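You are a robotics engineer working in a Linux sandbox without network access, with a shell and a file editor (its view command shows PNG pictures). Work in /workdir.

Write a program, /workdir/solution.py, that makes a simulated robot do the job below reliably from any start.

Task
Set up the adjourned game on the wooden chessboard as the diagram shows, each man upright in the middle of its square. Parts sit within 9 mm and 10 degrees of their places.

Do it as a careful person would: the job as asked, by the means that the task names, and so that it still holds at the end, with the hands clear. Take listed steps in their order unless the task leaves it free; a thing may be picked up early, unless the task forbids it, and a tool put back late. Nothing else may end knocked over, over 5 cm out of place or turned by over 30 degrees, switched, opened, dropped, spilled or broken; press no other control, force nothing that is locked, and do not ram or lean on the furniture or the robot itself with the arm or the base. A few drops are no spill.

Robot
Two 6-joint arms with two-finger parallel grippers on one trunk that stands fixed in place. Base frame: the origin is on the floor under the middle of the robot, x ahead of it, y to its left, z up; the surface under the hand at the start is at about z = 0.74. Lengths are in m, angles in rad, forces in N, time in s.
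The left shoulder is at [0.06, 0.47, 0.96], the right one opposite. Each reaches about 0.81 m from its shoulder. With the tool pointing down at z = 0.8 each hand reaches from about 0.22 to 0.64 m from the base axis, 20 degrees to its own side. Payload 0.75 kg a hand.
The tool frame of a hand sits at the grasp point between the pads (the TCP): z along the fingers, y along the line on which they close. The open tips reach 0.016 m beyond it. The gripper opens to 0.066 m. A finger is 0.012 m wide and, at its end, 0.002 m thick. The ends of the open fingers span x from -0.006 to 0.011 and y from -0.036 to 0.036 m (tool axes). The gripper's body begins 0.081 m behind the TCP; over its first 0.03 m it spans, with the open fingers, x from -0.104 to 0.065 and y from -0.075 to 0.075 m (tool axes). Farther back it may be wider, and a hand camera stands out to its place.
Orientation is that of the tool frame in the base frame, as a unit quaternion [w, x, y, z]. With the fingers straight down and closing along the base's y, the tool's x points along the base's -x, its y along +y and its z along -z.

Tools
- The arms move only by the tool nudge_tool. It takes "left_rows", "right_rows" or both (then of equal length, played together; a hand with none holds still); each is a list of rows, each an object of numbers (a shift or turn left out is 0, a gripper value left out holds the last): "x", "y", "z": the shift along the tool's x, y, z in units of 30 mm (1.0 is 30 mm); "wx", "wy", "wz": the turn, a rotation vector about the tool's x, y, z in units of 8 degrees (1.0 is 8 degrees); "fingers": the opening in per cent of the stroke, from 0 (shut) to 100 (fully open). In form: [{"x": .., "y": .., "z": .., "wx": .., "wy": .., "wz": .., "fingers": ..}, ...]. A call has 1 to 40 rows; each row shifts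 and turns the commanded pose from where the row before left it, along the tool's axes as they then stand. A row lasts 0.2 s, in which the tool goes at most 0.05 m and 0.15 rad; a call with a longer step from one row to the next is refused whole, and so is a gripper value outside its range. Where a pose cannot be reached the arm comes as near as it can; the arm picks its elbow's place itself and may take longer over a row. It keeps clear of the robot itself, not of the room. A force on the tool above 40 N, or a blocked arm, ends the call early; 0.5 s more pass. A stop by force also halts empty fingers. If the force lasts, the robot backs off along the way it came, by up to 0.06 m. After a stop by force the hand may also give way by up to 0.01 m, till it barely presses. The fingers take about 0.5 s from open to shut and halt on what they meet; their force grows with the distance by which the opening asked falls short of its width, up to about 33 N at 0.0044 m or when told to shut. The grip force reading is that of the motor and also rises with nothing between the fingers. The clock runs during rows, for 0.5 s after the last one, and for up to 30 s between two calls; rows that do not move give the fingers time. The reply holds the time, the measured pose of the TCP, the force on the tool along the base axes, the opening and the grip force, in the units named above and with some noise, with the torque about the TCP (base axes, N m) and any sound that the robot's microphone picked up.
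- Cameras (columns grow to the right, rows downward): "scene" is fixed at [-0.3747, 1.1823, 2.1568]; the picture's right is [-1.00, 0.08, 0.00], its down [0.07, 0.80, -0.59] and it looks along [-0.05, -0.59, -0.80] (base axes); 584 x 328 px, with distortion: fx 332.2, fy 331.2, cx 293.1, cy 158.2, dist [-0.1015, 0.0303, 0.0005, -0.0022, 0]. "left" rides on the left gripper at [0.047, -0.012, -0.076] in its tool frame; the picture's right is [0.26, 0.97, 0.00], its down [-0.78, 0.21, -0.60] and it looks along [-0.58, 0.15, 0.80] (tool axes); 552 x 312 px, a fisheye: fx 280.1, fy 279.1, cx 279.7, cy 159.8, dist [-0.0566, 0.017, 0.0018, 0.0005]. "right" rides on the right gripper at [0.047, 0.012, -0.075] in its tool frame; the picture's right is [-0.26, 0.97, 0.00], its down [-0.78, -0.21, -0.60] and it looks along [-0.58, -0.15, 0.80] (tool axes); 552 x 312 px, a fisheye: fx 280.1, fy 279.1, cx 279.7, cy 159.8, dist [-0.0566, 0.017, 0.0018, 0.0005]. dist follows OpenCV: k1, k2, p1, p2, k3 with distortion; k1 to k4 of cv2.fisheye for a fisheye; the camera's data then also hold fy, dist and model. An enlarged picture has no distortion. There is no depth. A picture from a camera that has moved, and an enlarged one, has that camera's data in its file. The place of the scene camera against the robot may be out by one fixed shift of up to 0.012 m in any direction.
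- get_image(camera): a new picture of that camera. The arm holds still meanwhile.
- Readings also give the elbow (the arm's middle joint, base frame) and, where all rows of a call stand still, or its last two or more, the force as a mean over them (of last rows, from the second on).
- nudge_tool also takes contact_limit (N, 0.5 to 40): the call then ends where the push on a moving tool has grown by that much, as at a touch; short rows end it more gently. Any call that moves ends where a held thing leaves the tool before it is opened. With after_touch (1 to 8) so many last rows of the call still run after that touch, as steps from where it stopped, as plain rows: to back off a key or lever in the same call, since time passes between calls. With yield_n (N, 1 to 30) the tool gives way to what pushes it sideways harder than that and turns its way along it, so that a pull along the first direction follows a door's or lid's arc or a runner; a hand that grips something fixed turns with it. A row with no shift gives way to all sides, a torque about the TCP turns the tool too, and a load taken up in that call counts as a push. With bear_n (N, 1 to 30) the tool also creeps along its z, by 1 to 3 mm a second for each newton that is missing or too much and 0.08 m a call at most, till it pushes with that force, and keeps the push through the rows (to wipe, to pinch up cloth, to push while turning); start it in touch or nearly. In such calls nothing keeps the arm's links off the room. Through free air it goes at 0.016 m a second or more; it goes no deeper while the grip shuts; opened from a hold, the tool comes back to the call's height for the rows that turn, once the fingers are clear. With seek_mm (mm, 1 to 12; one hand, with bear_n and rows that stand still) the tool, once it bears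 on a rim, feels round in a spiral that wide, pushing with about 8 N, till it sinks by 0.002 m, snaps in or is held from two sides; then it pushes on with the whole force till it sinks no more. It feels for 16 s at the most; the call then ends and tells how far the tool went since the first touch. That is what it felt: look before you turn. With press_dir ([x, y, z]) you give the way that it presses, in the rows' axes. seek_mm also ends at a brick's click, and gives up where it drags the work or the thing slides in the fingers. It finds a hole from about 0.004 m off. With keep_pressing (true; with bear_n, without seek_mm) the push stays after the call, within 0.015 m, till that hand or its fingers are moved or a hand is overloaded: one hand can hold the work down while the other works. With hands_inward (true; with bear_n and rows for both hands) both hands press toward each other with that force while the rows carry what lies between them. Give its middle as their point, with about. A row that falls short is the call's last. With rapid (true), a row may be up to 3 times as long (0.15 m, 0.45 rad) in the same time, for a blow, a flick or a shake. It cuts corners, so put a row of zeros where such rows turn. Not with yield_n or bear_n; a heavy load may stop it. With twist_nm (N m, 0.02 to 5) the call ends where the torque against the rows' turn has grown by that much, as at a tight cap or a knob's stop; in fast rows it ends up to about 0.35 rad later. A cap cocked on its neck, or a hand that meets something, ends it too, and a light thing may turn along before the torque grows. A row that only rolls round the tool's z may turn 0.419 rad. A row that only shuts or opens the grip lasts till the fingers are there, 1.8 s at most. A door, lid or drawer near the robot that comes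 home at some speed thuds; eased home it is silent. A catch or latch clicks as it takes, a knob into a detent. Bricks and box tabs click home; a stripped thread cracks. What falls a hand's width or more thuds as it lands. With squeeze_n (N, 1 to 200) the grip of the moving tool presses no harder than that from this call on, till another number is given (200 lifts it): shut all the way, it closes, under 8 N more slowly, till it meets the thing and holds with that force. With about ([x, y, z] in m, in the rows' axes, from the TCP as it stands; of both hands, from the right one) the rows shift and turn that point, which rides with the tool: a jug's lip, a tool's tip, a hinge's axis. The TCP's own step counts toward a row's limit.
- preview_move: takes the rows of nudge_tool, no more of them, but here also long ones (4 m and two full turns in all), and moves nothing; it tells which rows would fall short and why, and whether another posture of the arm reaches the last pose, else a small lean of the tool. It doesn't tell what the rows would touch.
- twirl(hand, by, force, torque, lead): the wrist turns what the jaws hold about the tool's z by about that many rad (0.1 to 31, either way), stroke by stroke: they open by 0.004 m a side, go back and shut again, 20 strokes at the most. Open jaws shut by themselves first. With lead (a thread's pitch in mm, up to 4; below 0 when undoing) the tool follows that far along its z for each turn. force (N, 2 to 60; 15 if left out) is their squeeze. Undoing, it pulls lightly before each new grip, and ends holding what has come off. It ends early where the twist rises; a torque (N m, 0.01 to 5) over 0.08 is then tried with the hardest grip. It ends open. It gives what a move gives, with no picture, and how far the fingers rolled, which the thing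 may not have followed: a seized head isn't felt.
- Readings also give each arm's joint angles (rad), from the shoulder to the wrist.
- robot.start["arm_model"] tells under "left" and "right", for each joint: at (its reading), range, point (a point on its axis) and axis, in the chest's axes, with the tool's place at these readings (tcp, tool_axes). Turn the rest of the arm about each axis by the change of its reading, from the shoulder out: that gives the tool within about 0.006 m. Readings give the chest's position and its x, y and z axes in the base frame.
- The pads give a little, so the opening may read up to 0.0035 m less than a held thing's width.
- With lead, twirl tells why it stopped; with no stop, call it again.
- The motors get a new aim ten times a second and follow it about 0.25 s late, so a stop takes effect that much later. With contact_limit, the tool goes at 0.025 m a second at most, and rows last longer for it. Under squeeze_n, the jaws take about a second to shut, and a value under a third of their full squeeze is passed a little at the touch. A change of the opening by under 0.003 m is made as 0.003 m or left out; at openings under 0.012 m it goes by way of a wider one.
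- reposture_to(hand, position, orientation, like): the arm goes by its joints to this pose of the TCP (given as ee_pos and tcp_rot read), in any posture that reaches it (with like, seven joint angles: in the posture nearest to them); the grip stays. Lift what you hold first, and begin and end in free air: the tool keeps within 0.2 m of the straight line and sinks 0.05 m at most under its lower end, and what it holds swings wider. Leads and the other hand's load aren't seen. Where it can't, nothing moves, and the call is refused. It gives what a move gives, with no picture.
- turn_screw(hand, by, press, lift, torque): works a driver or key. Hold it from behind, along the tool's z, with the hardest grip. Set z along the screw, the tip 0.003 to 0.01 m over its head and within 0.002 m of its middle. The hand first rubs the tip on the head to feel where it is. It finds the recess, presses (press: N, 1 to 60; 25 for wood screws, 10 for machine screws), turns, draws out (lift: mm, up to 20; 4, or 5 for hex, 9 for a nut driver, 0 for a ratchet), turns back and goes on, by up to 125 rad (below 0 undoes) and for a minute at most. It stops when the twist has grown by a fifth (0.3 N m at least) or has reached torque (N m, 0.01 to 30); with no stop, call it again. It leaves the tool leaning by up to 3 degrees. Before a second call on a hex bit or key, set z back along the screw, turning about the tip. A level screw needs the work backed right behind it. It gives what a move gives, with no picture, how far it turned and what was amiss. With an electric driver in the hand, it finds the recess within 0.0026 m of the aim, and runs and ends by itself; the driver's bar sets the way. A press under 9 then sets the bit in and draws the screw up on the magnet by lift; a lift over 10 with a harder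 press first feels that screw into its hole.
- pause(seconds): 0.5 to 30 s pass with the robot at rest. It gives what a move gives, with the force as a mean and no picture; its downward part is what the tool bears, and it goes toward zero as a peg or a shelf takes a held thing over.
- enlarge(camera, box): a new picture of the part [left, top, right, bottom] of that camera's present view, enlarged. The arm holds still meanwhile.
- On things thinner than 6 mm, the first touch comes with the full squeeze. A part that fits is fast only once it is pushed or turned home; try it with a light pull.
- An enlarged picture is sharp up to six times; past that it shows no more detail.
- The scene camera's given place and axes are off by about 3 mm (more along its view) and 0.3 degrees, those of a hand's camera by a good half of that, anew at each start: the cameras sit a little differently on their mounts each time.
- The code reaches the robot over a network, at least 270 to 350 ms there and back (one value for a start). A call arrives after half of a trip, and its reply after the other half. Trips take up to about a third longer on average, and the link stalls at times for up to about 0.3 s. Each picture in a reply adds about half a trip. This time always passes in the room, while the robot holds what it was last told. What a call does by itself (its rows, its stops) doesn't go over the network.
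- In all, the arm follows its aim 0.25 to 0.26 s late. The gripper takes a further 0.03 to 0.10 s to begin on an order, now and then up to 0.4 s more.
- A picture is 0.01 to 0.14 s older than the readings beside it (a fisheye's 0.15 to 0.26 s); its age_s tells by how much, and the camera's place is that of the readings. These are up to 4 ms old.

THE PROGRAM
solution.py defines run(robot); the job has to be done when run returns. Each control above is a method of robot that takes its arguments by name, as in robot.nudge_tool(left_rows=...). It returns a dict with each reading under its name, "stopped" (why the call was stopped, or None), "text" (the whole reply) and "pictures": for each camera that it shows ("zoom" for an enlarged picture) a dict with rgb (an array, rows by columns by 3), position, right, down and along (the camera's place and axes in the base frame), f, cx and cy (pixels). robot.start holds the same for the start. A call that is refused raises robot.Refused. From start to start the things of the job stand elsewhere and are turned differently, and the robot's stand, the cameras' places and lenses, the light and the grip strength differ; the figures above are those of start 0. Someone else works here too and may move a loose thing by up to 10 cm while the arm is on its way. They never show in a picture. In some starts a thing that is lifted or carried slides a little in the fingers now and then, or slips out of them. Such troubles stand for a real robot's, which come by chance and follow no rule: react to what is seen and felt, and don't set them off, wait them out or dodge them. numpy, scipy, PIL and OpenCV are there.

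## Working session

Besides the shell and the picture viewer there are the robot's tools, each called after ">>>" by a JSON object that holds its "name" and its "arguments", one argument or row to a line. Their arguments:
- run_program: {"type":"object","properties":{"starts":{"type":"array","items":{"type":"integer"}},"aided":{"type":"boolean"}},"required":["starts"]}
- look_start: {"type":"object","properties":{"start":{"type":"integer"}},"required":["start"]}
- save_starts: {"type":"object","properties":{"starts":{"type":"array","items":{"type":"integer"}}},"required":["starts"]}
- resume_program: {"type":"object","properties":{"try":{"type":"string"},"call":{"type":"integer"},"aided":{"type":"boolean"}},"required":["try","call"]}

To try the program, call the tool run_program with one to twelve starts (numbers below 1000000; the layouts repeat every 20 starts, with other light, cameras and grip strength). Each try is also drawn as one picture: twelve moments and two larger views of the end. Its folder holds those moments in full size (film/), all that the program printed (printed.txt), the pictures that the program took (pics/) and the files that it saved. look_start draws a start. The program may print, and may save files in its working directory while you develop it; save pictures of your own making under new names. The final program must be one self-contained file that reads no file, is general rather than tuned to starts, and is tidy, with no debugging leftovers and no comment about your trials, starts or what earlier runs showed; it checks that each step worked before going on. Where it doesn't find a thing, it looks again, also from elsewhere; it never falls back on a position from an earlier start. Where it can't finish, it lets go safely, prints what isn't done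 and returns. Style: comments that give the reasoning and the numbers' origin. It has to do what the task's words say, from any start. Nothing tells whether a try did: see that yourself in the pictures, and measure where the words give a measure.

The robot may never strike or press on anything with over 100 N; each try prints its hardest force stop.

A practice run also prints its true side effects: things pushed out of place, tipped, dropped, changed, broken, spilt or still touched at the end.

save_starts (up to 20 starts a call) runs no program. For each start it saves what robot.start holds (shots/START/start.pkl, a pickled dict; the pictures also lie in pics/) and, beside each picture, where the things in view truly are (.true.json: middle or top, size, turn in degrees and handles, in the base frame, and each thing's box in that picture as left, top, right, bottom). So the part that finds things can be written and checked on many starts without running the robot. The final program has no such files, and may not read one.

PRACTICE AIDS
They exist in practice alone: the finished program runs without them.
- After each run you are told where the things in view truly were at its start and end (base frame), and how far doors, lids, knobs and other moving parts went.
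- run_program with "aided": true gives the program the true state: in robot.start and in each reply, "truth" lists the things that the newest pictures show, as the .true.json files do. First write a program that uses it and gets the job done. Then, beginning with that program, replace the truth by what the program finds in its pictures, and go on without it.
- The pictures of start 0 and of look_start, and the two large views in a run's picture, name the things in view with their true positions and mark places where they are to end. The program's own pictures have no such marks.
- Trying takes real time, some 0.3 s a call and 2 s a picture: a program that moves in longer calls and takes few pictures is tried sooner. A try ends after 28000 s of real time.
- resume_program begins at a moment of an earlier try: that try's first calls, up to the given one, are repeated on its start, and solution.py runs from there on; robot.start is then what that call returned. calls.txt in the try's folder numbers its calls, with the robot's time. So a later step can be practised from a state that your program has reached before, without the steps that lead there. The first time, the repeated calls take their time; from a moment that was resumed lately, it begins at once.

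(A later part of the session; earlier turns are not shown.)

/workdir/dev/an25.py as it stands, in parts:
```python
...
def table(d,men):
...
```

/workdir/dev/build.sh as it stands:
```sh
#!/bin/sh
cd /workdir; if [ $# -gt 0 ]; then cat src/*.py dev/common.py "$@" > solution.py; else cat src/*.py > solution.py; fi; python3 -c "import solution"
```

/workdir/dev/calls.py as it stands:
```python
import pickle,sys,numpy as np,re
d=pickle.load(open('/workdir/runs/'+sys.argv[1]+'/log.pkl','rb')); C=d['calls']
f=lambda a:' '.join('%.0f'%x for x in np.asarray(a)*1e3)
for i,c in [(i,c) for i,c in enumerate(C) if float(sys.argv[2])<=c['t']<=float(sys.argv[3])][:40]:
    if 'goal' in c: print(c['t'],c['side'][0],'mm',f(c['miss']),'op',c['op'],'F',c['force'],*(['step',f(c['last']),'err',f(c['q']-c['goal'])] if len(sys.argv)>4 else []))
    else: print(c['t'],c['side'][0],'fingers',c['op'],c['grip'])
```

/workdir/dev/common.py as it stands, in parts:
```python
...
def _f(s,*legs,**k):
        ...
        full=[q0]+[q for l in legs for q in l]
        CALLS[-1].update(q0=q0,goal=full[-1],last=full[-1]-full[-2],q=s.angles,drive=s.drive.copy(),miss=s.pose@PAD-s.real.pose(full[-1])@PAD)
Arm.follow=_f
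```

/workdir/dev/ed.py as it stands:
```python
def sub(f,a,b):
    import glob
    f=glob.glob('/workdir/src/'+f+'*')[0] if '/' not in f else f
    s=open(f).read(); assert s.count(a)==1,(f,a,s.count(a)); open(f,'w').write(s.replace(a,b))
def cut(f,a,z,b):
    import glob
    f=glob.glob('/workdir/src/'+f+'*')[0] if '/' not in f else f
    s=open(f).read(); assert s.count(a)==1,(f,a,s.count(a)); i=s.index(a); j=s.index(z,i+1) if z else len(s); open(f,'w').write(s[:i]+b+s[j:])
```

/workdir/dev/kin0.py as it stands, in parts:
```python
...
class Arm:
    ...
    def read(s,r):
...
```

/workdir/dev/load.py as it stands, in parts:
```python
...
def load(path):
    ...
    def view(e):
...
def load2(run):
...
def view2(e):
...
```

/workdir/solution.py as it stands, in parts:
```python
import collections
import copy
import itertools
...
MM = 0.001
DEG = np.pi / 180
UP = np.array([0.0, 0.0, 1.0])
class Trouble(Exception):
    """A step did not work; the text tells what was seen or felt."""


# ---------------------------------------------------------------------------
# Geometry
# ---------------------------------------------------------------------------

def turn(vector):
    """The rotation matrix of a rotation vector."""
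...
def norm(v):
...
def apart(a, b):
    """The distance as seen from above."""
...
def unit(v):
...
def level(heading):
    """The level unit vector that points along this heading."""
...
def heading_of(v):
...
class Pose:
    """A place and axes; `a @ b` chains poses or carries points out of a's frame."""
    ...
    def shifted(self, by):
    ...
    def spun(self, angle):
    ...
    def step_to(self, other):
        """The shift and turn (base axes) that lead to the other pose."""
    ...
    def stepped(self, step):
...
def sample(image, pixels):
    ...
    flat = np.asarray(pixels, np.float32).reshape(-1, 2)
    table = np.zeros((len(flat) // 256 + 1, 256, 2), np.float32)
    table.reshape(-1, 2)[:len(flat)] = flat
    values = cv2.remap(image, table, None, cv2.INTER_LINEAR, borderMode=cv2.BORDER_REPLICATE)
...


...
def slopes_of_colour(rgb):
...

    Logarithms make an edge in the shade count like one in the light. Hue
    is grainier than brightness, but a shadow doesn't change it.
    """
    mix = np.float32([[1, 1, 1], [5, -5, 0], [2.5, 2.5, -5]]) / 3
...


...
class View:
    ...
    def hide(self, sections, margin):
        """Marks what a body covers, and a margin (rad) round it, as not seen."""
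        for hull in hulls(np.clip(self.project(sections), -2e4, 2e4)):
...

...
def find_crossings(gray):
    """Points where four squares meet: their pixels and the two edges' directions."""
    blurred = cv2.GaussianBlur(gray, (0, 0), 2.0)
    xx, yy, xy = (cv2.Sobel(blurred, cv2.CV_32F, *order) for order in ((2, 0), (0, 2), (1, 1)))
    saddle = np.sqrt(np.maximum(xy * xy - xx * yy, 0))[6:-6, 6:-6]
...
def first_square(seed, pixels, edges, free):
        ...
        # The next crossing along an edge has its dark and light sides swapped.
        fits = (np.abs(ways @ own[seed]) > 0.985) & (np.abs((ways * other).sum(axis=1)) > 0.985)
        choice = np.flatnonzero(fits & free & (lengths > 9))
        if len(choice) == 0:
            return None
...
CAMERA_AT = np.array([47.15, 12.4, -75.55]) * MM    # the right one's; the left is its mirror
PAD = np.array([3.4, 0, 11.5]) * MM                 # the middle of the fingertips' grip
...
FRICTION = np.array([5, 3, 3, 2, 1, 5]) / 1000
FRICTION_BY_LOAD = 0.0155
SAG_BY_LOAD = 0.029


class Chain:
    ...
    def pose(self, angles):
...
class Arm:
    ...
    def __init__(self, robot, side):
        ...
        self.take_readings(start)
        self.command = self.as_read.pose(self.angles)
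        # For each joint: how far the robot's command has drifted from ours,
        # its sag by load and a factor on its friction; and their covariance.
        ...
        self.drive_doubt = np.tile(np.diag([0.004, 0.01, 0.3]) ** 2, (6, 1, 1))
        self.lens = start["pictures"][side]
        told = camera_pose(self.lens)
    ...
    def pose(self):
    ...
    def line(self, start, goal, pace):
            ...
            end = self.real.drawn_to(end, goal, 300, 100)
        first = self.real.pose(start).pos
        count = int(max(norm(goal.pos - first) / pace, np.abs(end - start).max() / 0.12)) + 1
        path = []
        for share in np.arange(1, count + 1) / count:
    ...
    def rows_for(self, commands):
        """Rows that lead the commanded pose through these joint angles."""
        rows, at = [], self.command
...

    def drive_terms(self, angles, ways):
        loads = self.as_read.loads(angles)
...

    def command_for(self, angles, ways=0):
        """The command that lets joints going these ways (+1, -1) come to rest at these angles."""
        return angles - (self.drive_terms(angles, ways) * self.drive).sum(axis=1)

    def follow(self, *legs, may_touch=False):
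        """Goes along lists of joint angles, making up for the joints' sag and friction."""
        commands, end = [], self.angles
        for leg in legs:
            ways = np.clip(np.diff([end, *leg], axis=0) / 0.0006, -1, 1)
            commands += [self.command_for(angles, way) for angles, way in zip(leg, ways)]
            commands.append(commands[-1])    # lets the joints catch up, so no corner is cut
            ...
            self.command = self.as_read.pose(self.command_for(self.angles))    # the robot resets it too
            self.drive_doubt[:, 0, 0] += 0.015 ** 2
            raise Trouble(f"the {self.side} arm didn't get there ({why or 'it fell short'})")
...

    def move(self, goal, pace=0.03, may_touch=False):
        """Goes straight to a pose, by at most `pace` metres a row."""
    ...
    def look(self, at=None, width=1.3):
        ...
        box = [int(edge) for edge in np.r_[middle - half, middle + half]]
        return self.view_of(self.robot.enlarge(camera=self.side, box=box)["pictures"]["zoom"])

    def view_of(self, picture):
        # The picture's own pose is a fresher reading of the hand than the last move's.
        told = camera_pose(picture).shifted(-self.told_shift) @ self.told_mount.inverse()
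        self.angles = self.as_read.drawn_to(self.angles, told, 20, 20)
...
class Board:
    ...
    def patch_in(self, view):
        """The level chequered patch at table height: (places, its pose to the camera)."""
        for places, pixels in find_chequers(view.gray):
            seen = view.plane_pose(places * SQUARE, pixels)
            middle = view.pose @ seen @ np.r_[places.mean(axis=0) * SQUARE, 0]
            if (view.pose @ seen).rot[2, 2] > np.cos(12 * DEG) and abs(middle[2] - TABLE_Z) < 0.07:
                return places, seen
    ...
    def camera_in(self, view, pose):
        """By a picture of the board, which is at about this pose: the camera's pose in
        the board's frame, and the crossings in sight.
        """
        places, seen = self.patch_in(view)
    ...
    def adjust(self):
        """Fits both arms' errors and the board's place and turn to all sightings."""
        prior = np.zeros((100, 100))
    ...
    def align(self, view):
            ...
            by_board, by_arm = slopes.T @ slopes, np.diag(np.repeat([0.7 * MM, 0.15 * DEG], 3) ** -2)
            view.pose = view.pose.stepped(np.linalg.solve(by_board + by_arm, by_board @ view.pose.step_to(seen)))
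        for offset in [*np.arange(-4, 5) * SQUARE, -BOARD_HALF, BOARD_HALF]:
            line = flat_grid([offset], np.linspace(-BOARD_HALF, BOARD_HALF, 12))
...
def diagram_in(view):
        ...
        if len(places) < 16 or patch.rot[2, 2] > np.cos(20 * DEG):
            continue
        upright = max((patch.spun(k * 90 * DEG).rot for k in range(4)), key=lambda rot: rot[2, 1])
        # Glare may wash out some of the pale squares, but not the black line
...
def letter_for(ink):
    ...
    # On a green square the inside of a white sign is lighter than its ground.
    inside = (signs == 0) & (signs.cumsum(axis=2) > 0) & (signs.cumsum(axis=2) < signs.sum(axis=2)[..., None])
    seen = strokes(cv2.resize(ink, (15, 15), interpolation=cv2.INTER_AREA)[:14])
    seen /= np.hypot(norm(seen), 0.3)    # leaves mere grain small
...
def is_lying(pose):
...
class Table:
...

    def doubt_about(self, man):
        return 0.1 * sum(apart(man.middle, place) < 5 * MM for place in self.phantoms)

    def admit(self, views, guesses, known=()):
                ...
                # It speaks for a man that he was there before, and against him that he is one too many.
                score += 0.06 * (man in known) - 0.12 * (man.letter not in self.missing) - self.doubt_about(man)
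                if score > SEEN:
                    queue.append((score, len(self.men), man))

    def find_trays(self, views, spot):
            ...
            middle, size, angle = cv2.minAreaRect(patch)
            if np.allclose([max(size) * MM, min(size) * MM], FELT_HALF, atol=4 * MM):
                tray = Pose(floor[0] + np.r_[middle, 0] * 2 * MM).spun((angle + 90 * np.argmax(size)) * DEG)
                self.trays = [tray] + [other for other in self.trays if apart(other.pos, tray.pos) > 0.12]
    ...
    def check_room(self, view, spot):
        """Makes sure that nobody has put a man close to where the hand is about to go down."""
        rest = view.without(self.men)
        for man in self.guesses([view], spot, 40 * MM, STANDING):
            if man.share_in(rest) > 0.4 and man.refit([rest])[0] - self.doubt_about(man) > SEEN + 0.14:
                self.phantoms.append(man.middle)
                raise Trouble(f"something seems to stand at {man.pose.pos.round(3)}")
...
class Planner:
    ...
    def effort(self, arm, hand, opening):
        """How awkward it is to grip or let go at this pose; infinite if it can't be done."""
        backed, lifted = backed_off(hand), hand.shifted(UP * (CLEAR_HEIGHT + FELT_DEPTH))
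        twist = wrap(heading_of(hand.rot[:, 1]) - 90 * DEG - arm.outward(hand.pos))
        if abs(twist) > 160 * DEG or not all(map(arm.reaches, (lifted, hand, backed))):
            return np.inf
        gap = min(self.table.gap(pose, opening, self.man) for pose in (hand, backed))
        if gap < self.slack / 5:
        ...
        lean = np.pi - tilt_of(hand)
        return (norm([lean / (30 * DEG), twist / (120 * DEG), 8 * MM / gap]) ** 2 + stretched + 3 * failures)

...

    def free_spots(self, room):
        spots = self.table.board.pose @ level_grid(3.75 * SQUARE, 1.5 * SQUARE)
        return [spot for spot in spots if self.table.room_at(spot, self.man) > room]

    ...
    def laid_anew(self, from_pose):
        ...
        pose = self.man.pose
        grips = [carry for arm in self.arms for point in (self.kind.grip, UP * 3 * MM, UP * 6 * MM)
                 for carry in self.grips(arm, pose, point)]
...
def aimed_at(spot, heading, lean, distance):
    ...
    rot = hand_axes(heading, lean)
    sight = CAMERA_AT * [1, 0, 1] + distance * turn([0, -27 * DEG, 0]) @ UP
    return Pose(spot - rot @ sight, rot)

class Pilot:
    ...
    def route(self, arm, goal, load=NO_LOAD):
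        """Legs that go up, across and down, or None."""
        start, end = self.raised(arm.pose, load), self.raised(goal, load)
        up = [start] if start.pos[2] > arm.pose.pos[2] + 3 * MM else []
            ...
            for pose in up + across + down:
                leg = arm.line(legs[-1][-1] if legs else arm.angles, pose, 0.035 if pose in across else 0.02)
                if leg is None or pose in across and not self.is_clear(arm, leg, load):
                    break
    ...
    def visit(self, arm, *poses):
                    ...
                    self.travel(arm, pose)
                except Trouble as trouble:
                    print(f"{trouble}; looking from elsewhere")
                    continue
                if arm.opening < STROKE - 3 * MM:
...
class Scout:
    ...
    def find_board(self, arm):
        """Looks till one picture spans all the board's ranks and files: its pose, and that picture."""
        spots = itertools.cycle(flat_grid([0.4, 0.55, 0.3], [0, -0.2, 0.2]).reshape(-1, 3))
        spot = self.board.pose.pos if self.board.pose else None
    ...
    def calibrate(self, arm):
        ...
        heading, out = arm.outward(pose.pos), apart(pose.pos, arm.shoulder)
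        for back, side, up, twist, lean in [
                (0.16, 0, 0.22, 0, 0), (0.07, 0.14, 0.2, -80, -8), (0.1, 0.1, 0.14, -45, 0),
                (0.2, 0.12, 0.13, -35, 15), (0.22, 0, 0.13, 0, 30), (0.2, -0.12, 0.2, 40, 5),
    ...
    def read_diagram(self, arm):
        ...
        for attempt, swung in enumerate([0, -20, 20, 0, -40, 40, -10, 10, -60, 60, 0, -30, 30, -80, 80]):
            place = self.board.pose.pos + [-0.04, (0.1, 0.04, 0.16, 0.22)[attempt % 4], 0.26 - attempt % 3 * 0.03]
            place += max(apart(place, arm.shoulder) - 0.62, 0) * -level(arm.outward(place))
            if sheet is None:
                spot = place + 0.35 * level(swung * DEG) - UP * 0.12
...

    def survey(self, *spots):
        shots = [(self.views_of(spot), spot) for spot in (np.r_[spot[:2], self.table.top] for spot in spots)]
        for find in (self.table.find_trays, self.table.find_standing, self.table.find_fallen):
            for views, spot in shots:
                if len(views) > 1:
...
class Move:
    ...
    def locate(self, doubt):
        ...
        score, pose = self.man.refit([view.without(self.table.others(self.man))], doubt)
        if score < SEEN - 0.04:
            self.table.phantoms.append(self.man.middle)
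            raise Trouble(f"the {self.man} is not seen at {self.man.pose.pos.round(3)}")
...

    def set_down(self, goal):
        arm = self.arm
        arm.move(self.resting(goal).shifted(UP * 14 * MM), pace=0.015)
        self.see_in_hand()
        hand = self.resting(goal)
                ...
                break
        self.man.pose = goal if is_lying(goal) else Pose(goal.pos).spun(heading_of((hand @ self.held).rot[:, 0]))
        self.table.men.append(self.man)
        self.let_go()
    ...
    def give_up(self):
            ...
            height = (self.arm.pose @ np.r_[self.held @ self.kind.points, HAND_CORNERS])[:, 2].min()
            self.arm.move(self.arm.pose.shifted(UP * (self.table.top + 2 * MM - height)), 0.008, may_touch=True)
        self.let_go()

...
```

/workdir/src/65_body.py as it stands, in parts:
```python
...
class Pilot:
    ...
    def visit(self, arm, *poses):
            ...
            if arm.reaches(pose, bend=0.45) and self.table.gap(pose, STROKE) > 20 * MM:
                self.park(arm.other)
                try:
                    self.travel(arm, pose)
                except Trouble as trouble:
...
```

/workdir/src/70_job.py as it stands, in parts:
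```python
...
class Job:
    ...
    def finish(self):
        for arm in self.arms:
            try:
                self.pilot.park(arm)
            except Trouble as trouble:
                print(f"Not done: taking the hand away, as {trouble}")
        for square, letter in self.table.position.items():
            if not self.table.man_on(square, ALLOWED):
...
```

```bash
cd /workdir && cp -r src src_018 && python3 - <<'E'
exec(open('/workdir/dev/ed.py').read())
sub('10','import collections\nimport copy','''"""Sets up the chess position that the diagram shows on the wooden board.

1. Each hand's camera sights the board from several poses. That places the board and
   tells how the real arm differs from its readings.
2. The position is read off the diagram, and the men are told by their outlines.
3. Each man is carried by his head, above all others. Pictures check him before the grip,
   in the hand and after he is let go. A man who has been moved or has fallen is looked
   for again and stood up.
4. The job ends when a fresh look at the whole board shows nothing left to do.

Lengths are in metres, angles in radians and places in the base frame, unless said otherwise.
"""

import collections
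import copy''')
sub('10','''    """A step did not work; the text tells what was seen or felt."""
''','''    """A step did not work; the text tells what was seen or felt."""


# A fit to a useless picture may break down; that too is just a step that didn't work.
SETBACKS = (Trouble, cv2.error, np.linalg.LinAlgError)
''')
sub('10','''    table = np.zeros((len(flat) // 256 + 1, 256, 2), np.float32)
''','''    table = np.zeros((len(flat) // 256 + 1, 256, 2), np.float32)    # remap takes no very long rows
''')
sub('20','''    Logarithms make an edge in the shade count like one in the light. Hue
    is grainier than brightness, but a shadow doesn't change it.
''','''    Logarithms make an edge in the shade count like one in the light; adding
    a quarter of the range first keeps the grain in dark parts small. Hue is
    grainier than brightness, but a shadow doesn't change it.
''')
sub('20','''"""Marks what a body covers, and a margin (rad) round it, as not seen."""''','''"""Marks a body with these cross-sections, and a margin (rad) round it, as not seen."""''')
sub('20','''    blurred = cv2.GaussianBlur(gray, (0, 0), 2.0)
''','''    # The brightness has a saddle there. Even faint ones are taken, as the diagram is pale.
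    blurred = cv2.GaussianBlur(gray, (0, 0), 2.0)
''')
sub('20','''        fits = (np.abs(ways @ own[seed]) > 0.985) & (np.abs((ways * other).sum(axis=1)) > 0.985)
        choice = np.flatnonzero(fits & free & (lengths > 9))
''','''        in_line = np.minimum(np.abs(ways @ own[seed]), np.abs((ways * other).sum(axis=1)))
        choice = np.flatnonzero((in_line > np.cos(10 * DEG)) & free & (lengths > 9))
''')
sub('30','SAG_BY_LOAD = 0.029\n','SAG_BY_LOAD = np.array([0, 28, 36, 35, 32, 0]) / 1000\n')
cut('30','''        # For each joint: how far the robot's command has drifted''','        self.lens =','''        self.command_doubt = np.full(6, 0.008 ** 2)    # a variance by joint: about sag and friction
''')
sub('30','''        self.command = self.as_read.pose(self.angles)
''','''        # Rows count from the commanded pose, which no reading tells; this is our reckoning of it.
        self.command = self.as_read.pose(self.angles)
''')
sub('30','''        first = self.real.pose(start).pos
''','''        first = self.real.pose(start).pos
        # 0.12 rad for a joint keeps the tool's turn near a row's limit.
''')
sub('30','''"""Rows that lead the commanded pose through these joint angles."""''','''"""Rows, each under 0.05 m and 0.15 rad, that lead the command through these joint angles."""''')
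cut('30','    def drive_terms(','    def follow(','''    def command_for(self, angles, ways=0):
        """The command that lets joints going these ways (+1, -1) come to rest at these angles."""
        loads = self.as_read.loads(angles)
        return angles - SAG_BY_LOAD * loads + ways * (FRICTION + FRICTION_BY_LOAD * np.abs(loads))

''')
sub('30','''            ways = np.clip(np.diff([end, *leg], axis=0) / 0.0006, -1, 1)
''','''            steps = np.diff([end, *leg], axis=0)
            ways = np.clip(steps / 0.0006, -1, 1)    # less than that is the readings' rounding
''')
cut('30','''            self.drive_doubt[:, 0, 0] += 0.015 ** 2''','    def move(','''            self.command_doubt += 0.015 ** 2
            raise Trouble(f"the {self.side} arm didn't get there ({why or 'it fell short'})")
        # A Kalman filter corrects our reckoning by where the joints that moved freely came to rest.
        # That scatters by 2 mrad, and more after a fast row; 0.7 mrad a call keeps it learning.
        self.command_doubt += 0.0007 ** 2
        free = (np.abs(ways[-1]) == 1) & (not (may_touch or self.touches))
        gain = free * self.command_doubt / (self.command_doubt + 0.002 ** 2 + (steps[-1] / 15) ** 2)
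        self.command_doubt *= 1 - gain
        self.command = self.as_read.pose(eased + gain * np.clip(self.angles - end, -0.04, 0.04))

''')
sub('30','''        return self.view_of(self.robot.enlarge(camera=self.side, box=box)["pictures"]["zoom"])
''','''        try:
            return self.view_of(self.robot.enlarge(camera=self.side, box=box)["pictures"]["zoom"])
        except self.robot.Refused as why:
            raise Trouble(f"the {self.side} camera gave no picture ({why})") from why
''')
sub('40','''        """The level chequered patch at table height: (places, its pose to the camera)."""
''','''        """The level chequered patch at table height: (places, its pose to the camera).

        The bounds are twice what an arm may be out by before it is calibrated.
        """
''')
sub('40','''        """By a picture of the board, which is at about this pose: the camera's pose in
        the board's frame, and the crossings in sight.
        """''','''        """The camera's pose in the frame of a board at about this pose, and the crossings in sight."""''')
sub('40','''"""Fits both arms' errors and the board's place and turn to all sightings."""''','''"""Fits both arms' errors (48 each) and the board's place and turn (4) to all sightings."""''')
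sub('40','''            view.pose = view.pose.stepped(np.linalg.solve(by_board + by_arm, by_board @ view.pose.step_to(seen)))
''','''            step = np.linalg.solve(by_board + by_arm, by_board @ view.pose.step_to(seen))
            view.pose = view.pose.stepped(step)
''')
sub('45','''    inside = (signs == 0) & (signs.cumsum(axis=2) > 0) & (signs.cumsum(axis=2) < signs.sum(axis=2)[..., None])
''','''    to_the_left = signs.cumsum(axis=2)
    inside = (signs == 0) & (to_the_left > 0) & (to_the_left < to_the_left[..., -1:])
''')
sub('45','''            continue
        upright =''','''            continue    # a mere scrap, or the wooden board: the sheet leans on a stand
        upright =''')
sub('55','''                score += 0.06 * (man in known) - 0.12 * (man.letter not in self.missing) - self.doubt_about(man)
''','''                score += 0.06 * (man in known) - 0.12 * (man.letter not in self.missing)
                score -= self.doubt_about(man)
''')
sub('55','''    def doubt_about(self, man):
''','''    def doubt_about(self, man):
        """What a score loses at a place that has misled before."""
''')
sub('55','''            if np.allclose([max(size) * MM, min(size) * MM], FELT_HALF, atol=4 * MM):
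''','''            if np.allclose(np.sort(size)[::-1] * 2 * MM, 2 * FELT_HALF, atol=8 * MM):
''')
sub('55','''        """Makes sure that nobody has put a man close to where the hand is about to go down."""
''','''        """Makes sure that nobody has put a man close to where the hand is about to go down.

        One picture alone is misled more easily than several, so it needs a higher score.
        """
''')
sub('60','''        """How awkward it is to grip or let go at this pose; infinite if it can't be done."""
''','''        """How awkward it is to grip or let go at this pose; infinite if it can't be done.

        Each of these counts 1: a lean of 30 degrees, a twist of 120, a gap of only
        8 mm, a stretched arm. A failure within 30 mm and 35 degrees counts 3.
        """
''')
sub('60','''        return (norm([lean / (30 * DEG), twist / (120 * DEG), 8 * MM / gap]) ** 2 + stretched + 3 * failures)''','''        return norm([lean / (30 * DEG), twist / (120 * DEG), 8 * MM / gap]) ** 2 + stretched + 3 * failures''')
sub('60','''    def free_spots(self, room):
''','''    def free_spots(self, room):
        """Spots on the board with this much room round them."""
''')
sub('60','''        grips = [carry for arm in self.arms for point''','''        # Besides his head, his foot will do for this.
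        grips = [carry for arm in self.arms for point''')
sub('65','''    sight = CAMERA_AT * [1, 0, 1] + distance * turn([0, -27 * DEG, 0]) @ UP
''','''    sight = CAMERA_AT * [1, 0, 1] + distance * unit((PAD - CAMERA_AT) * [1, 0, 1])
''')
sub('65','''        """Legs that go up, across and down, or None."""
''','''        """Legs that go up, across (straight, or else by way of a pose at half reach) and down, or None."""
''')
sub('65','''                leg = arm.line(legs[-1][-1] if legs else arm.angles, pose, 0.035 if pose in across else 0.02)
''','''                pace = 0.035 if pose in across else 0.02
                leg = arm.line(legs[-1][-1] if legs else arm.angles, pose, pace)
''')
sub('65','''        spots = itertools.cycle(flat''','''        # The spots cover what the hands can reach; from 0.3 m up a picture takes in a whole board.
        spots = itertools.cycle(flat''')
sub('65','''        for back, side, up, twist, lean in [
''','''        # Places from the board's middle, as seen from the shoulder; then the hand's turns in degrees.
        for back, side, up, twist, lean in [
''')
sub('65','''            place = self.board.pose.pos + [-0.04, (0.1, 0.04, 0.16, 0.22)[attempt % 4], 0.26 - attempt % 3 * 0.03]
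            place += max(apart(place, arm.shoulder) - 0.62, 0) * -level(arm.outward(place))
''','''            # Each picture is taken from another place over the board, so that any glare moves.
            side, up = (0.1, 0.04, 0.16, 0.22)[attempt % 4], (0.26, 0.23, 0.2)[attempt % 3]
            place = self.board.pose.pos + [-0.04, side, up]
            place -= max(apart(place, arm.shoulder) - 0.62, 0) * level(arm.outward(place))    # within reach
''')
sub('65','''    def survey(self, *spots):
        shots = [(self.views_of(spot), spot) for spot in (np.r_[spot[:2], self.table.top] for spot in spots)]
''','''    def survey(self, *spots):
        spots = [np.r_[spot[:2], self.table.top] for spot in spots]
        shots = [(self.views_of(spot), spot) for spot in spots]
''')
sub('70','''        if score < SEEN - 0.04:
''','''        if score < SEEN - 0.04:    # less will do where he is expected
''')
sub('70','''    def set_down(self, goal):
        arm = self.arm
''','''    def set_down(self, goal):
        """Looks at the man just over his goal, aims with his foot still clear, and eases him down."""
        arm = self.arm
''')
sub('70','''        self.man.pose = goal if is_lying(goal) else Pose(goal.pos).spun(heading_of((hand @ self.held).rot[:, 0]))
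''','''        facing = heading_of((hand @ self.held).rot[:, 0])
        self.man.pose = goal if is_lying(goal) else Pose(goal.pos).spun(facing)
''')
sub('70','''            self.arm.move(self.arm.pose.shifted(UP * (self.table.top + 2 * MM - height)), 0.008, may_touch=True)
''','''            lowered = self.arm.pose.shifted(UP * (self.table.top + 2 * MM - height))
            self.arm.move(lowered, pace=0.008, may_touch=True)
''')
sub('70','''        except Trouble as trouble:
            print(f"{trouble}; looking again")''','''        except SETBACKS as trouble:
            print(f"{trouble}; looking again")''')
sub('70','''            except Trouble as trouble:
                print(trouble)
                setbacks += 1''','''            except SETBACKS as trouble:
                print(trouble)
                setbacks += 1''')
sub('70','''            except Trouble as trouble:
                print(trouble)
        if self.held''','''            except SETBACKS as trouble:
                print(trouble)
        if self.held''')
sub('70','''    except Trouble as trouble:
        print(f"Not done: setting''','''    except SETBACKS as trouble:
        print(f"Not done: setting''')
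E
dev/build.sh; awk 'length>110{print FILENAME": "FNR": "length}' solution.py; python3 -c "
import solution as s,numpy as np
v=s.unit((s.PAD-s.CAMERA_AT)*[1,0,1]); print(np.degrees(np.arctan2(v[0],v[2])))"
```

```text
-26.68340354847984
```

```bash
cd /workdir && python3 - <<'E'
exec(open('/workdir/dev/ed.py').read())
sub('65','''                self.park(arm.other)
                try:
                    self.travel(arm, pose)''','''                try:
                    self.park(arm.other)
                    self.travel(arm, pose)''')
cut('70','''        for arm in self.arms:
            try:
                self.pilot.park(arm)''','        for square, letter in self.table.position','''        for last_try, arm in itertools.product((False, True), self.arms):
            try:
                self.pilot.park(arm)
            except Trouble as trouble:
                print(f"Not done: taking the hand away, as {trouble}" if last_try else trouble)
''')
sub('/workdir/dev/common.py','drive=s.drive.copy(),','')
open('dev/x_shift.py','w').write('''
NP=[0]; _co=Job.carry_out
def _c(s,plan):
    NP[0]+=1; T=s.table; rng=np.random.default_rng(int(abs(plan.man.pose.pos.sum())*1e6))
    if NP[0] in (3,7,11):
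        by=level(rng.uniform(0,6.28))*rng.uniform(0.03,0.1); ang=rng.uniform(-15,15)*DEG
        if NP[0]==3:
            i=int(np.argmin([apart(t.pos,plan.man.pose.pos) for t in T.trays])); c=T.trays[i].pos; M=swing(c,UP*ang).shifted(by); T.trays[i]=M@T.trays[i]
            men=[m for m in T.men if np.abs((s.board.pose.inverse()@m.pose).pos).max()>BOARD_HALF and apart(m.pose.pos,c)<0.15]
        else:
            M=swing(s.board.pose.pos,UP*ang).shifted(by); men=[m for m in T.men if np.abs((s.board.pose.inverse()@m.pose).pos).max()<BOARD_HALF]; s.board.pose=M@s.board.pose
        for m in men: m.pose=M@m.pose
        print('TEST SHIFT',NP[0],by.round(3),round(ang/DEG)); plan=s.next_plan()
    if plan: _co(s,plan)
Job.carry_out=_c
''')
E
dev/build.sh dev/x_trace.py dev/x_shift.py
```

```text
(no output)
```

>>> {"name": "run_program", "arguments": {
  "starts": [18,19],
  "aided": true
}}

```text
start 18: the program ran to its end; ended at 1168 s after 522 calls; force stops 0; side effects: none; picture: runs/019_start18/film.png
truly, at the start (base frame, m): wooden chessboard middle [0.399, -0.013, 0.746], turned -87.0 degrees; white wooden king middle [0.335, 0.256, 0.778], turned -112.0 degrees; white wooden queen middle [0.388, 0.31, 0.774], turned 110.0 degrees; white wooden rook middle [0.332, 0.308, 0.765], turned -79.0 degrees; white wooden bishop middle [0.45, 0.3, 0.77], turned -147.0 degrees; white wooden knight middle [0.444, 0.25, 0.767], turned 33.0 degrees; white wooden pawn middle [0.389, 0.251, 0.762], turned 112.0 degrees; white wooden pawn middle [0.499, 0.245, 0.762], turned -144.0 degrees; black wooden king middle [0.369, -0.334, 0.778], turned -173.0 degrees; black wooden queen middle [0.478, -0.328, 0.774], turned 18.0 degrees; black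 wooden rook middle [0.533, -0.272, 0.765], turned -124.0 degrees; black wooden bishop middle [0.423, -0.278, 0.77], turned -130.0 degrees; black wooden knight middle [0.473, -0.279, 0.767], turned 91.0 degrees; black wooden pawn middle [0.421, -0.336, 0.762], turned -87.0 degrees; black wooden pawn middle [0.531, -0.326, 0.762], turned -149.0 degrees; black wooden pawn middle [0.362, -0.285, 0.762], turned 172.0 degrees
truly, at the end (base frame, m): wooden chessboard middle [0.399, -0.013, 0.746], turned -87.0 degrees; white wooden king middle [0.271, -0.116, 0.786], turned -96.0 degrees; white wooden queen middle [0.379, 0.005, 0.782], turned 79.0 degrees; white wooden rook middle [0.268, -0.039, 0.773], turned -112.0 degrees; white wooden bishop middle [0.339, 0.079, 0.778], turned -178.0 degrees; white wooden knight middle [0.424, -0.109, 0.775], turned -45.0 degrees; white wooden pawn middle [0.349, -0.148, 0.77], turned 126.0 degrees; white wooden pawn middle [0.309, -0.074, 0.77], turned -171.0 degrees; white wooden pawn middle [0.374, 0.118, 0.77], turned -178.0 degrees; black wooden king middle [0.536, -0.101, 0.786], turned 172.0 degrees; black wooden queen middle [0.492, 0.048, 0.782], turned 16.0 degrees; black wooden rook middle [0.533, -0.064, 0.773], turned -109.0 degrees; black wooden bishop middle [0.492, 0.085, 0.778], turned -116.0 degrees; black wooden knight middle [0.493, 0.011, 0.775], turned 75.0 degrees; black wooden pawn middle [0.449, 0.122, 0.77], turned -103.0 degrees; black wooden pawn middle [0.462, -0.105, 0.77], turned -120.0 degrees
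TEST SHIFT 3 [0.016 0.048 0.   ] -13
the black queen is not seen at [ 0.487 -0.287  0.746]; looking again
TEST SHIFT 7 [-0.032 -0.015  0.   ] -3
the board has been moved; looking again
TEST SHIFT 11 [-0.09   0.024  0.   ] 4
the left arm didn't get there (it fell short); looking again
something seems to stand at [0.352 0.148 0.746]; looking again

start 19: the program ran to its end; ended at 1706 s after 495 calls; force stops 0; side effects: none; picture: runs/019_start19/film.png
truly, at the start (base frame, m): wooden chessboard middle [0.44, -0.012, 0.746], turned -92.0 degrees; white wooden king middle [0.359, 0.253, 0.778], turned -115.0 degrees; white wooden queen middle [0.415, 0.304, 0.774], turned 107.0 degrees; white wooden rook middle [0.358, 0.305, 0.765], turned -81.0 degrees; white wooden bishop middle [0.476, 0.292, 0.77], turned -150.0 degrees; white wooden knight middle [0.467, 0.242, 0.767], turned 31.0 degrees; white wooden pawn middle [0.413, 0.246, 0.762], turned 109.0 degrees; white wooden pawn middle [0.523, 0.235, 0.762], turned -146.0 degrees; white wooden pawn middle [0.525, 0.286, 0.762], turned -164.0 degrees; black wooden king middle [0.361, -0.301, 0.778], turned -177.0 degrees; black wooden queen middle [0.469, -0.303, 0.774], turned 14.0 degrees; black wooden rook middle [0.529, -0.252, 0.765], turned -128.0 degrees; black wooden bishop middle [0.418, -0.25, 0.77], turned -134.0 degrees; black wooden knight middle [0.468, -0.254, 0.767], turned 87.0 degrees; black wooden pawn middle [0.412, -0.307, 0.762], turned -91.0 degrees; black wooden pawn middle [0.523, -0.305, 0.762], turned -153.0 degrees
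truly, at the end (base frame, m): wooden chessboard middle [0.44, -0.012, 0.746], turned -92.0 degrees; white wooden king middle [0.359, 0.253, 0.778], turned -115.0 degrees; white wooden queen middle [0.422, 0.007, 0.782], turned 91.0 degrees; white wooden rook middle [0.358, 0.305, 0.765], turned -81.0 degrees; white wooden bishop middle [0.476, 0.292, 0.77], turned -150.0 degrees; white wooden knight middle [0.467, 0.242, 0.767], turned 31.0 degrees; white wooden pawn middle [0.413, 0.246, 0.762], turned 109.0 degrees; white wooden pawn middle [0.523, 0.235, 0.762], turned -146.0 degrees; white wooden pawn middle [0.525, 0.286, 0.762], turned -164.0 degrees; black wooden king middle [0.569, -0.111, 0.786], turned -102.0 degrees; black wooden queen middle [0.535, 0.041, 0.782], turned 14.0 degrees; black wooden rook middle [0.569, -0.075, 0.773], turned -129.0 degrees; black wooden bishop middle [0.537, 0.079, 0.778], turned -120.0 degrees; black wooden knight middle [0.537, 0.005, 0.775], turned 60.0 degrees; black wooden pawn middle [0.327, -0.007, 0.77], turned -48.0 degrees; black wooden pawn middle [0.535, -0.07, 0.77], turned 178.0 degrees
TEST SHIFT 3 [-0.039  0.06   0.   ] 2
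the black queen is not seen at [ 0.431 -0.239  0.745]; looking again
TEST SHIFT 7 [-0.058 -0.04   0.   ] 8
the board has been moved; looking again
TEST SHIFT 11 [-0.068 -0.065  0.   ] -1
the black pawn is not seen at [ 0.412 -0.302  0.745]; looking again
the right arm didn't get there (it fell short); looking from elsewhere
the black rook is not seen at [0.556 0.057 0.76 ]; looking again
TEST CUT OFF
```

```bash
cd /workdir; awk '/TEST SHIFT 11/{f=1} f' runs/019_start19/notes.txt | cut -c1-200 | head -70; echo; awk '/TEST SHIFT 11/{f=1} f' runs/019_start18/notes.txt | cut -c1-200 | head -24
```

```text
>>> 541.2 TEST SHIFT 11 [-0.068 -0.065  0.   ] -1
PLAN 541.2 black pawn right  effort 0.2 [ 357.0 -248.1 744.9 ] to [ 1.5 -2.5 ] tilt 0 lean -0 -0 twist -7 5 cpu 1
   locate 80 0.77 [ 0.5 0.3 ] | true-est [ -19.6 -119.9 -0.1 ] tilt 0 z 0.745
   locate 81 0.72 [ -0.2 -0.3 ] | true-est [ -19.4 -119.6 -0.1 ] tilt 0 z 0.745
   shut 11.2 of 12.2 head at [ 6.1 -0.5 12.0 ]
   inhand 82 0.65 op 11.2 head [ 5.3 -0.0 11.9 ] turn [ -0.8 0.3 0.0 ] tilt 1 | true-est [ 43.3 37.5 -76.9 ] tilt 0 z 0.753
   inhand 83 0.66 op 11.2 head [ 5.3 -0.0 11.8 ] turn [ 0.2 -0.4 0.0 ] tilt 0 | true-est [ 41.9 38.6 -14.8 ] tilt 0 z 0.753
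   locate 84 0.57 [ -0.1 0.7 ] | true-est [ 42.0 37.6 -0.1 ] tilt 0 z 0.753
PLAN 575.5 black pawn right  effort 2.3 [ 412.0 -302.7 744.9 ] to [ 1.5 3.5 ] tilt 0 lean 20 20 twist 50 -10 cpu 1
   locate 85 0.73 [ 0.3 0.9 ] | true-est [ -74.5 -66.0 -0.1 ] tilt 0 z 0.745
   locate 86 0.07 [ 1.9 0.5 ] | true-est [ -0.9 -28.0 -0.1 ] tilt 0 z 0.745
>>> 586.1 the black pawn is not seen at [ 0.412 -0.302  0.745]; looking again
survey 609.5 pic 90 [ 411.2 -301.8 752.9 ] cpu 12 p:0.69 p:0.51 missing k n 15
survey 609.5 pic 90 [ 411.2 -301.8 752.9 ] cpu 22  missing k n 15
survey 658.2 pic 94 [ 390.1 -273.2 752.9 ] cpu 8 p:0.67 p:0.52 missing pk n 14
survey 658.2 pic 94 [ 390.1 -273.2 752.9 ] cpu 34  missing pk n 14
survey 706.7 pic 98 [ 560.1 -273.2 752.9 ] cpu 11 p:0.74 missing prk n 13
survey 706.7 pic 98 [ 560.1 -273.2 752.9 ] cpu 65 p_:0.35 missing rk n 14
survey 755.2 pic 102 [ 390.1 -473.2 752.9 ] cpu 10  missing rk n 14
survey 755.2 pic 102 [ 390.1 -473.2 752.9 ] cpu 43  missing rk n 14
survey 804.9 pic 106 [ 220.1 -273.2 752.9 ] cpu 10  missing rk n 14
survey 804.9 pic 106 [ 220.1 -273.2 752.9 ] cpu 46  missing rk n 14
survey 853.8 pic 110 [ 560.1 -473.2 752.9 ] cpu 10  missing rk n 14
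survey 853.8 pic 110 [ 560.1 -473.2 752.9 ] cpu 47  missing rk n 14
survey 902.0 pic 114 [ 390.1 -73.2 752.9 ] cpu 11 n:0.64 Q:0.64 p:0.62 p:0.51 missing bqrk n 13
survey 902.0 pic 114 [ 390.1 -73.2 752.9 ] cpu 70  missing bqrk n 13
>>> 948.6 the right arm didn't get there (it fell short); looking from elsewhere
survey 962.6 pic 119 [ 560.1 -73.2 752.9 ] cpu 18 p:0.77 n:0.59 b:0.52 q:0.64 k:0.68 missing r n 15
survey 962.6 pic 119 [ 560.1 -73.2 752.9 ] cpu 23 R_:0.50 missing r n 16
survey 1009.9 pic 123 [ 220.1 -73.2 752.9 ] cpu 13  missing r n 16
survey 1009.9 pic 123 [ 220.1 -73.2 752.9 ] cpu 24  missing r n 16
survey 1065.6 pic 127 [ 390.1 126.8 752.9 ] cpu 18 K:0.83 P:0.79 N:0.76 b:0.65 Q:0.52 missing r n 15
survey 1065.6 pic 127 [ 390.1 126.8 752.9 ] cpu 30  missing r n 15
survey 1110.7 pic 131 [ 560.1 126.8 752.9 ] cpu 19 P:0.84 b:0.72 n:0.60 missing r n 15
survey 1110.7 pic 131 [ 560.1 126.8 752.9 ] cpu 23 r_:0.36 missing  n 16
PLAN 1195.2 black rook left lying effort 12.5 [ 556.1 56.8 759.9 ] to [ -1.0 -0.2 ] tilt 95 lean 10 9 twist 38 25 cpu 33
   locate 145 0.13 [ 0.1 -2.4 ] | true-est [ 31.4 -127.3 14.9 ] tilt 0 z 0.753
>>> 1236.1 the black rook is not seen at [0.556 0.057 0.76 ]; looking again
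survey 1254.4 pic 149 [ 515.5 71.8 752.9 ] cpu 12 b:0.74 Q:0.73 p:0.64 q:0.63 n:0.64 missing r n 15
survey 1254.4 pic 149 [ 515.5 71.8 752.9 ] cpu 23  missing r n 15
survey 1302.8 pic 153 [ 458.8 -7.5 752.9 ] cpu 12 n:0.75 Q:0.70 p:0.70 b:0.67 k:0.71 q:0.64 r:0.53 missing p n 15
survey 1302.8 pic 153 [ 458.8 -7.5 752.9 ] cpu 20  missing p n 15
survey 1354.5 pic 157 [ 458.8 192.5 752.9 ] cpu 17 B:0.80 P:0.75 P:0.74 P:0.74 b:0.69 K:0.68 N:0.66 missing p n 15
survey 1354.5 pic 157 [ 458.8 192.5 752.9 ] cpu 32  missing p n 15
survey 1410.6 pic 161 [ 628.8 -7.5 752.9 ] cpu 15 p:0.75 b:0.75 k:0.65 n:0.63 q:0.67 r:0.56 missing p n 15
survey 1410.6 pic 161 [ 628.8 -7.5 752.9 ] cpu 27  missing p n 15
survey 1454.3 pic 165 [ 628.8 192.5 752.9 ] cpu 16 P:0.83 P:0.80 b:0.72 missing p n 15
survey 1454.3 pic 165 [ 628.8 192.5 752.9 ] cpu 34  missing p n 15
survey 1504.7 pic 169 [ 288.8 -7.5 752.9 ] cpu 12 Q:0.70 missing p n 15
survey 1504.7 pic 169 [ 288.8 -7.5 752.9 ] cpu 24  missing p n 15
survey 1559.8 pic 173 [ 288.8 192.5 752.9 ] cpu 16 K:0.73 R:0.72 P:0.75 missing p n 15
survey 1559.8 pic 173 [ 288.8 192.5 752.9 ] cpu 28  missing p n 15
survey 1610.1 pic 177 [ 458.8 -207.5 752.9 ] cpu 12 p:0.71 k:0.68 p:0.62 missing  n 16
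PLAN 1610.1 black pawn right  effort 0.1 [ 422.3 -170.7 752.9 ] to [ 1.5 -2.5 ] tilt 0 lean -0 -0 twist 5 -10 cpu 1
   locate 178 0.57 [ -0.0 0.5 ] | true-est [ 62.8 -93.2 -8.1 ] tilt 0 z 0.745
   locate 179 0.62 [ 0.2 -0.4 ] | true-est [ 62.6 -92.7 -8.1 ] tilt 0 z 0.745
   shut 11.2 of 12.2 head at [ 6.0 -0.2 12.6 ]
   inhand 180 0.75 op 11.2 head [ 5.1 0.1 12.1 ] turn [ -0.7 -0.7 -0.0 ] tilt 1 | true-est [ 41.4 39.4 -76.4 ] tilt 0 z 0.753
   inhand 181 0.76 op 11.2 head [ 4.6 0.1 12.4 ] turn [ 0.3 0.3 -0.0 ] tilt 0 | true-est [ 38.7 38.5 -12.4 ] tilt 0 z 0.753
   locate 182 0.83 [ -0.5 -0.2 ] | true-est [ 41.7 39.4 -0.1 ] tilt 0 z 0.753
PLAN 1656.8 black pawn right  effort 3.2 [ 484.4 -263.9 744.9 ] to [ -3.0 0.0 ] tilt 0 lean -0 -0 twist 4 -0 cpu 10
   locate 183 0.78 [ 0.4 0.1 ] | true-est [ 0.3 0.5 -0.1 ] tilt 0 z 0.745
   locate 184 0.72 [ 0.1 -0.1 ] | true-est [ 0.2 0.6 -0.1 ] tilt 0 z 0.745
   shut 11.2 of 12.2 head at [ 3.5 -0.9 11.1 ]
   inhand 185 0.74 op 11.2 head [ 3.7 -0.1 11.2 ] turn [ 0.3 -1.0 0.0 ] tilt 1 | true-est [ -0.5 0.1 -0.6 ] tilt 0 z 0.827
   inhand 186 0.75 op 11.2 head [ 4.0 0.1 11.4 ] turn [ -0.4 -0.3 0.0 ] tilt 1 | true-est [ -0.2 0.4 -0.4 ] tilt 1 z 0.765
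   locate 187 0.81 [ 0.2 0.4 ] | true-est [ 0.7 0.6 -0.1 ] tilt 0 z 0.753
PLAN 1692.4 black pawn left  effort 0.1 [ 325.1 -3.7 752.9 ] to [ 1.5 3.5 ] tilt 0 lean -0 -0 twist 1 -7 cpu 1
   locate 187 0.81 [ 0.2 0.4 ] | true-est [ 0.7 0.6 -0.1 ] tilt 0 z 0.753
>>> 1706.3 TEST CUT OFF

>>> 509.7 TEST SHIFT 11 [-0.09   0.024  0.   ] 4
PLAN 509.7 black pawn right  effort 3.1 [ 420.6 -337.0 745.8 ] to [ 1.5 3.5 ] tilt 0 lean 35 35 twist 55 -5 cpu 11
   locate 80 0.59 [ -0.4 -0.2 ] | true-est [ -69.3 26.0 -0.1 ] tilt 0 z 0.745
   locate 81 0.49 [ 1.0 1.5 ] | true-est [ -70.2 24.5 -0.1 ] tilt 0 z 0.745
   shut 11.2 of 12.2 head at [ 4.0 0.1 13.0 ]
   inhand 82 0.56 op 11.2 head [ 2.6 -0.6 15.7 ] turn [ -0.7 4.3 -0.0 ] tilt 4 | true-est [ -101.1 18.7 0.6 ] tilt 0 z 0.831
   inhand 83 0.60 op 11.2 head [ 2.3 -0.7 16.2 ] turn [ -0.2 1.3 0.0 ] tilt 1 | true-est [ -100.7 17.9 0.4 ] tilt 4 z 0.765
   locate 84 0.58 [ 1.6 1.3 ] | true-est [ -100.0 20.0 -0.1 ] tilt 0 z 0.753
PLAN 565.5 white rook left  effort 1.9 [ 330.8 306.3 745.8 ] to [ -3.5 -0.5 ] tilt 0 lean -15 -15 twist -43 76 cpu 1
   locate 85 0.77 [ 0.2 -0.2 ] | true-est [ -108.2 20.0 0.5 ] tilt 0 z 0.745
   locate 86 0.70 [ -0.1 0.2 ] | true-est [ -108.1 19.8 0.5 ] tilt 0 z 0.745
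   shut 17.4 of 18.4 head at [ 4.0 -0.7 11.5 ]
   inhand 87 0.58 op 17.1 head [ 3.8 0.3 10.8 ] turn [ -0.7 -3.1 0.0 ] tilt 3 | true-est [ -88.9 12.2 -0.4 ] tilt 2 z 0.83
>>> 595.4 the left arm didn't get there (it fell short); looking again
   inhand 88 0.67 op 17.1 head [ 3.6 0.3 10.9 ] turn [ 0.8 -2.0 -0.0 ] tilt 2 | true-est [ -108.8 19.9 -0.2 ] tilt 2 z 0.758
survey 635.5 pic 92 [ 184.7 -21.8 753.8 ] cpu 8  missing  n 16
PLAN 658.1 white rook left  effort 0.2 [ 330.9 306.3 745.8 ] to [ -3.5 -0.5 ] tilt 0 lean -0 -0 twist -14 -7 cpu 1
   locate 95 0.74 [ -0.9 1.5 ] | true-est [ 1.4 -0.2 0.5 ] tilt 0 z 0.745
   locate 96 0.72 [ 0.2 0.0 ] | true-est [ 1.2 -0.2 0.5 ] tilt 0 z 0.745
   shut 17.1 of 18.4 head at [ 2.1 0.7 11.8 ]
   inhand 97 0.63 op 17.1 head [ 1.4 0.3 12.0 ] turn [ -0.3 0.9 0.0 ] tilt 1 | true-est [ 0.8 0.5 0.6 ] tilt 0 z 0.828
   inhand 98 0.60 op 17.1 head [ 1.7 0.3 11.4 ] turn [ -0.0 -0.2 -0.0 ] tilt 0 | true-est [ 0.1 0.9 0.1 ] tilt 1 z 0.767
   locate 99 0.71 [ 0.6 -1.2 ] | true-est [ 0.3 1.1 0.5 ] tilt 0 z 0.753
PLAN 690.0 white queen left  effort 0.1 [ 387.3 308.1 745.8 ] to [ -0.5 0.5 ] tilt 0 lean -0 -0 twist -4 -4 cpu 1
```

```bash
cd /workdir && python3 dev/calls.py 019_start19 940 965 1; python3 - <<'E'
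import pickle,numpy as np,glob
np.set_printoptions(precision=1,suppress=True,linewidth=200)
for r in sorted(glob.glob('runs/01[89]*/log.pkl')):
    d=pickle.load(open(r,'rb'))
    C=[c for c in d['calls'] if 'goal' in c and not c['stopped'] and 'fingers' not in c['k'][c['side']+'_rows'][0]]
    m=np.array([np.linalg.norm(c['miss']) for c in C])*1e3
    n=sum(l.startswith('   shut') for l in open(r.replace('log.pkl','notes.txt')))
    print(r[5:16],len(C),'moves per carry %.1f'%(sum(c['tag'][:3] in('pic','set') for c in C)/n),np.percentile(m,[50,90,99,100]))
d=pickle.load(open('runs/019_start19/log.pkl','rb'))
for c in d['calls']:
    if 940<c['t']<950: print(c['t'],np.round(c['q0'],2).tolist(),np.round(c['goal'],2).tolist(),np.round(c['q'],2).tolist(),len(c['k']['right_rows']),c['text'][:400])
E
```

```text
940.5 r mm 1 1 1 op 0.066 F [3.6, 2.1, 0.0] step 29 -34 35 -10 -3 119 err 0 3 -5 -2 1 1
947.6 r fingers 0.066 0.1
948.6 r mm -4 105 -0 op 0.066 F [-3.2, 2.4, -1.3] step -29 17 -14 12 -0 -117 err 769 -264 181 -196 -5 1959
953.6 r mm 2 -1 4 op 0.066 F [-1.1, -2.2, -0.1] step 13 101 -191 -7 20 87 err -2 3 -18 -3 12 -5
956.2 r mm 1 1 0 op 0.066 F [0.0, 0.4, -1.2] step -11 -32 62 7 -38 -97 err 2 5 -9 -3 1 2
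959.9 r mm -0 1 3 op 0.066 F [-1.7, -0.8, -0.3] step -17 1 -1 10 -0 -116 err 1 -8 5 2 -4 3
962.6 r mm 1 0 2 op 0.066 F [7.5, 3.7, 0.7] step -12 37 -68 6 35 -99 err -1 1 -6 2 -0 -1
018_start11 329 moves per carry 9.0 [ 1.9  4.   8.5 10.4]
018_start12 296 moves per carry 8.5 [ 2.   4.6  9.2 12.7]
018_start16 304 moves per carry 7.8 [1.8 3.5 7.2 9.5]
018_start17 302 moves per carry 9.8 [ 2.4  5.2  8.3 24.3]
019_start18 275 moves per carry 9.4 [ 1.8  3.8  6.8 39.4]
019_start19 257 moves per carry 9.9 [  1.7   3.2   7.  105.6]
940.5 [0.69, 0.57, 1.28, 0.04, 1.29, -1.56] [1.08, -0.23, 2.45, -0.3, 1.2, 2.49] [1.08, -0.23, 2.45, -0.3, 1.2, 2.49] 36 t: 940.5
left_ee_pos: [0.333, 0.4878, 1.0208]
left_tcp_rot: [0.011, -0.027, 0.999, -0.021]
left_contact_force: [0.4, -0.1, -0.8]
left_torque: [0.02, 0.02, 0.0]
left_opening: 0.0328
left_grip_force: 0.2
left_joint angles: [-0.098, -0.284, 0.0, 2.004, 0.045, 1.405, -0.052]
left_elbow: [0.0332, 0.4669, 1.265]
right_ee_pos: [0.194, -0.3364, 0.899]
right_tcp_rot: [0.158, 0.578, 0.793, -0.104]
right_conTraceback (most recent call last):
  File "<stdin>", line 11, in <module>
KeyError: 'q0'
```

```bash
cd /workdir && sed -n 30,45p dev/load.py; cat > dev/an41.py <<'E'
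exec(open('/workdir/dev/load.py').read())
for run in sys.argv[1:]:
    d=load2(run); B=Board([]); B.pose=Pose(*d['board']); out=collections.Counter(); n=collections.Counter(); sh=[]
    for i,e in enumerate(d['log']):
        if 'told' not in e: continue
        v=view2(e); v.pose=Pose(*e['told']); cam,cr=B.camera_in(v,B.pose); k=e['tag'][:3]; n[k,cam is not None]+=1
        if cam is None: continue
        o=(np.abs(B.pose.inverse()@cr).max(axis=1)>3.5*SQUARE).sum(); out[o]+=1
        sh.append(norm((B.pose@cam@v.pose.inverse()@cr-cr)[:,:2]).mean()*1e3)
    print(run,dict(out),dict(n),np.percentile(sh,[50,90,100]))
E
python3 dev/an41.py 014_start10 014_start6 018_start11 018_start12 018_start16 018_start17
```

```text
def view2(e):
    pic=dict(e['pic'],rgb=cv2.imdecode(e['pic']['rgb'],1)); v=View(pic,Pose(*e['pose']))
    for side in (-1,1): v.hide(Pose(*e['hand'])@finger_corners(e['op'],side),margin=.015)
    return v
014_start10 {np.int64(0): 54, np.int64(1): 1} {('sur', True): 28, ('sur', False): 16, ('pic', False): 49, ('set', False): 50, ('pic', True): 5, ('set', True): 22} [ 0.4  0.7  0.9]
014_start6 {np.int64(0): 28, np.int64(1): 1} {('sur', True): 18, ('sur', False): 6, ('pic', False): 36, ('set', False): 43, ('set', True): 11} [ 0.3  0.6  0.8]
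018_start11 {np.int64(0): 63, np.int64(1): 1} {('sur', True): 40, ('sur', False): 8, ('pic', False): 49, ('set', False): 49, ('set', True): 17, ('pic', True): 7} [ 0.4  0.6  0.7]
018_start12 {np.int64(0): 45, np.int64(1): 1} {('sur', True): 28, ('sur', False): 20, ('pic', False): 48, ('set', False): 46, ('set', True): 14, ('pic', True): 4} [ 0.3  0.9  1.3]
018_start16 {np.int64(0): 56} {('sur', True): 38, ('sur', False): 18, ('pic', False): 53, ('set', False): 50, ('set', True): 14, ('pic', True): 4} [ 0.2  0.6  1.5]
018_start17 {np.int64(0): 47, np.int64(1): 1} {('sur', True): 34, ('sur', False): 14, ('pic', False): 43, ('set', False): 40, ('set', True): 11, ('pic', True): 3} [ 0.3  0.7  1.0]
```

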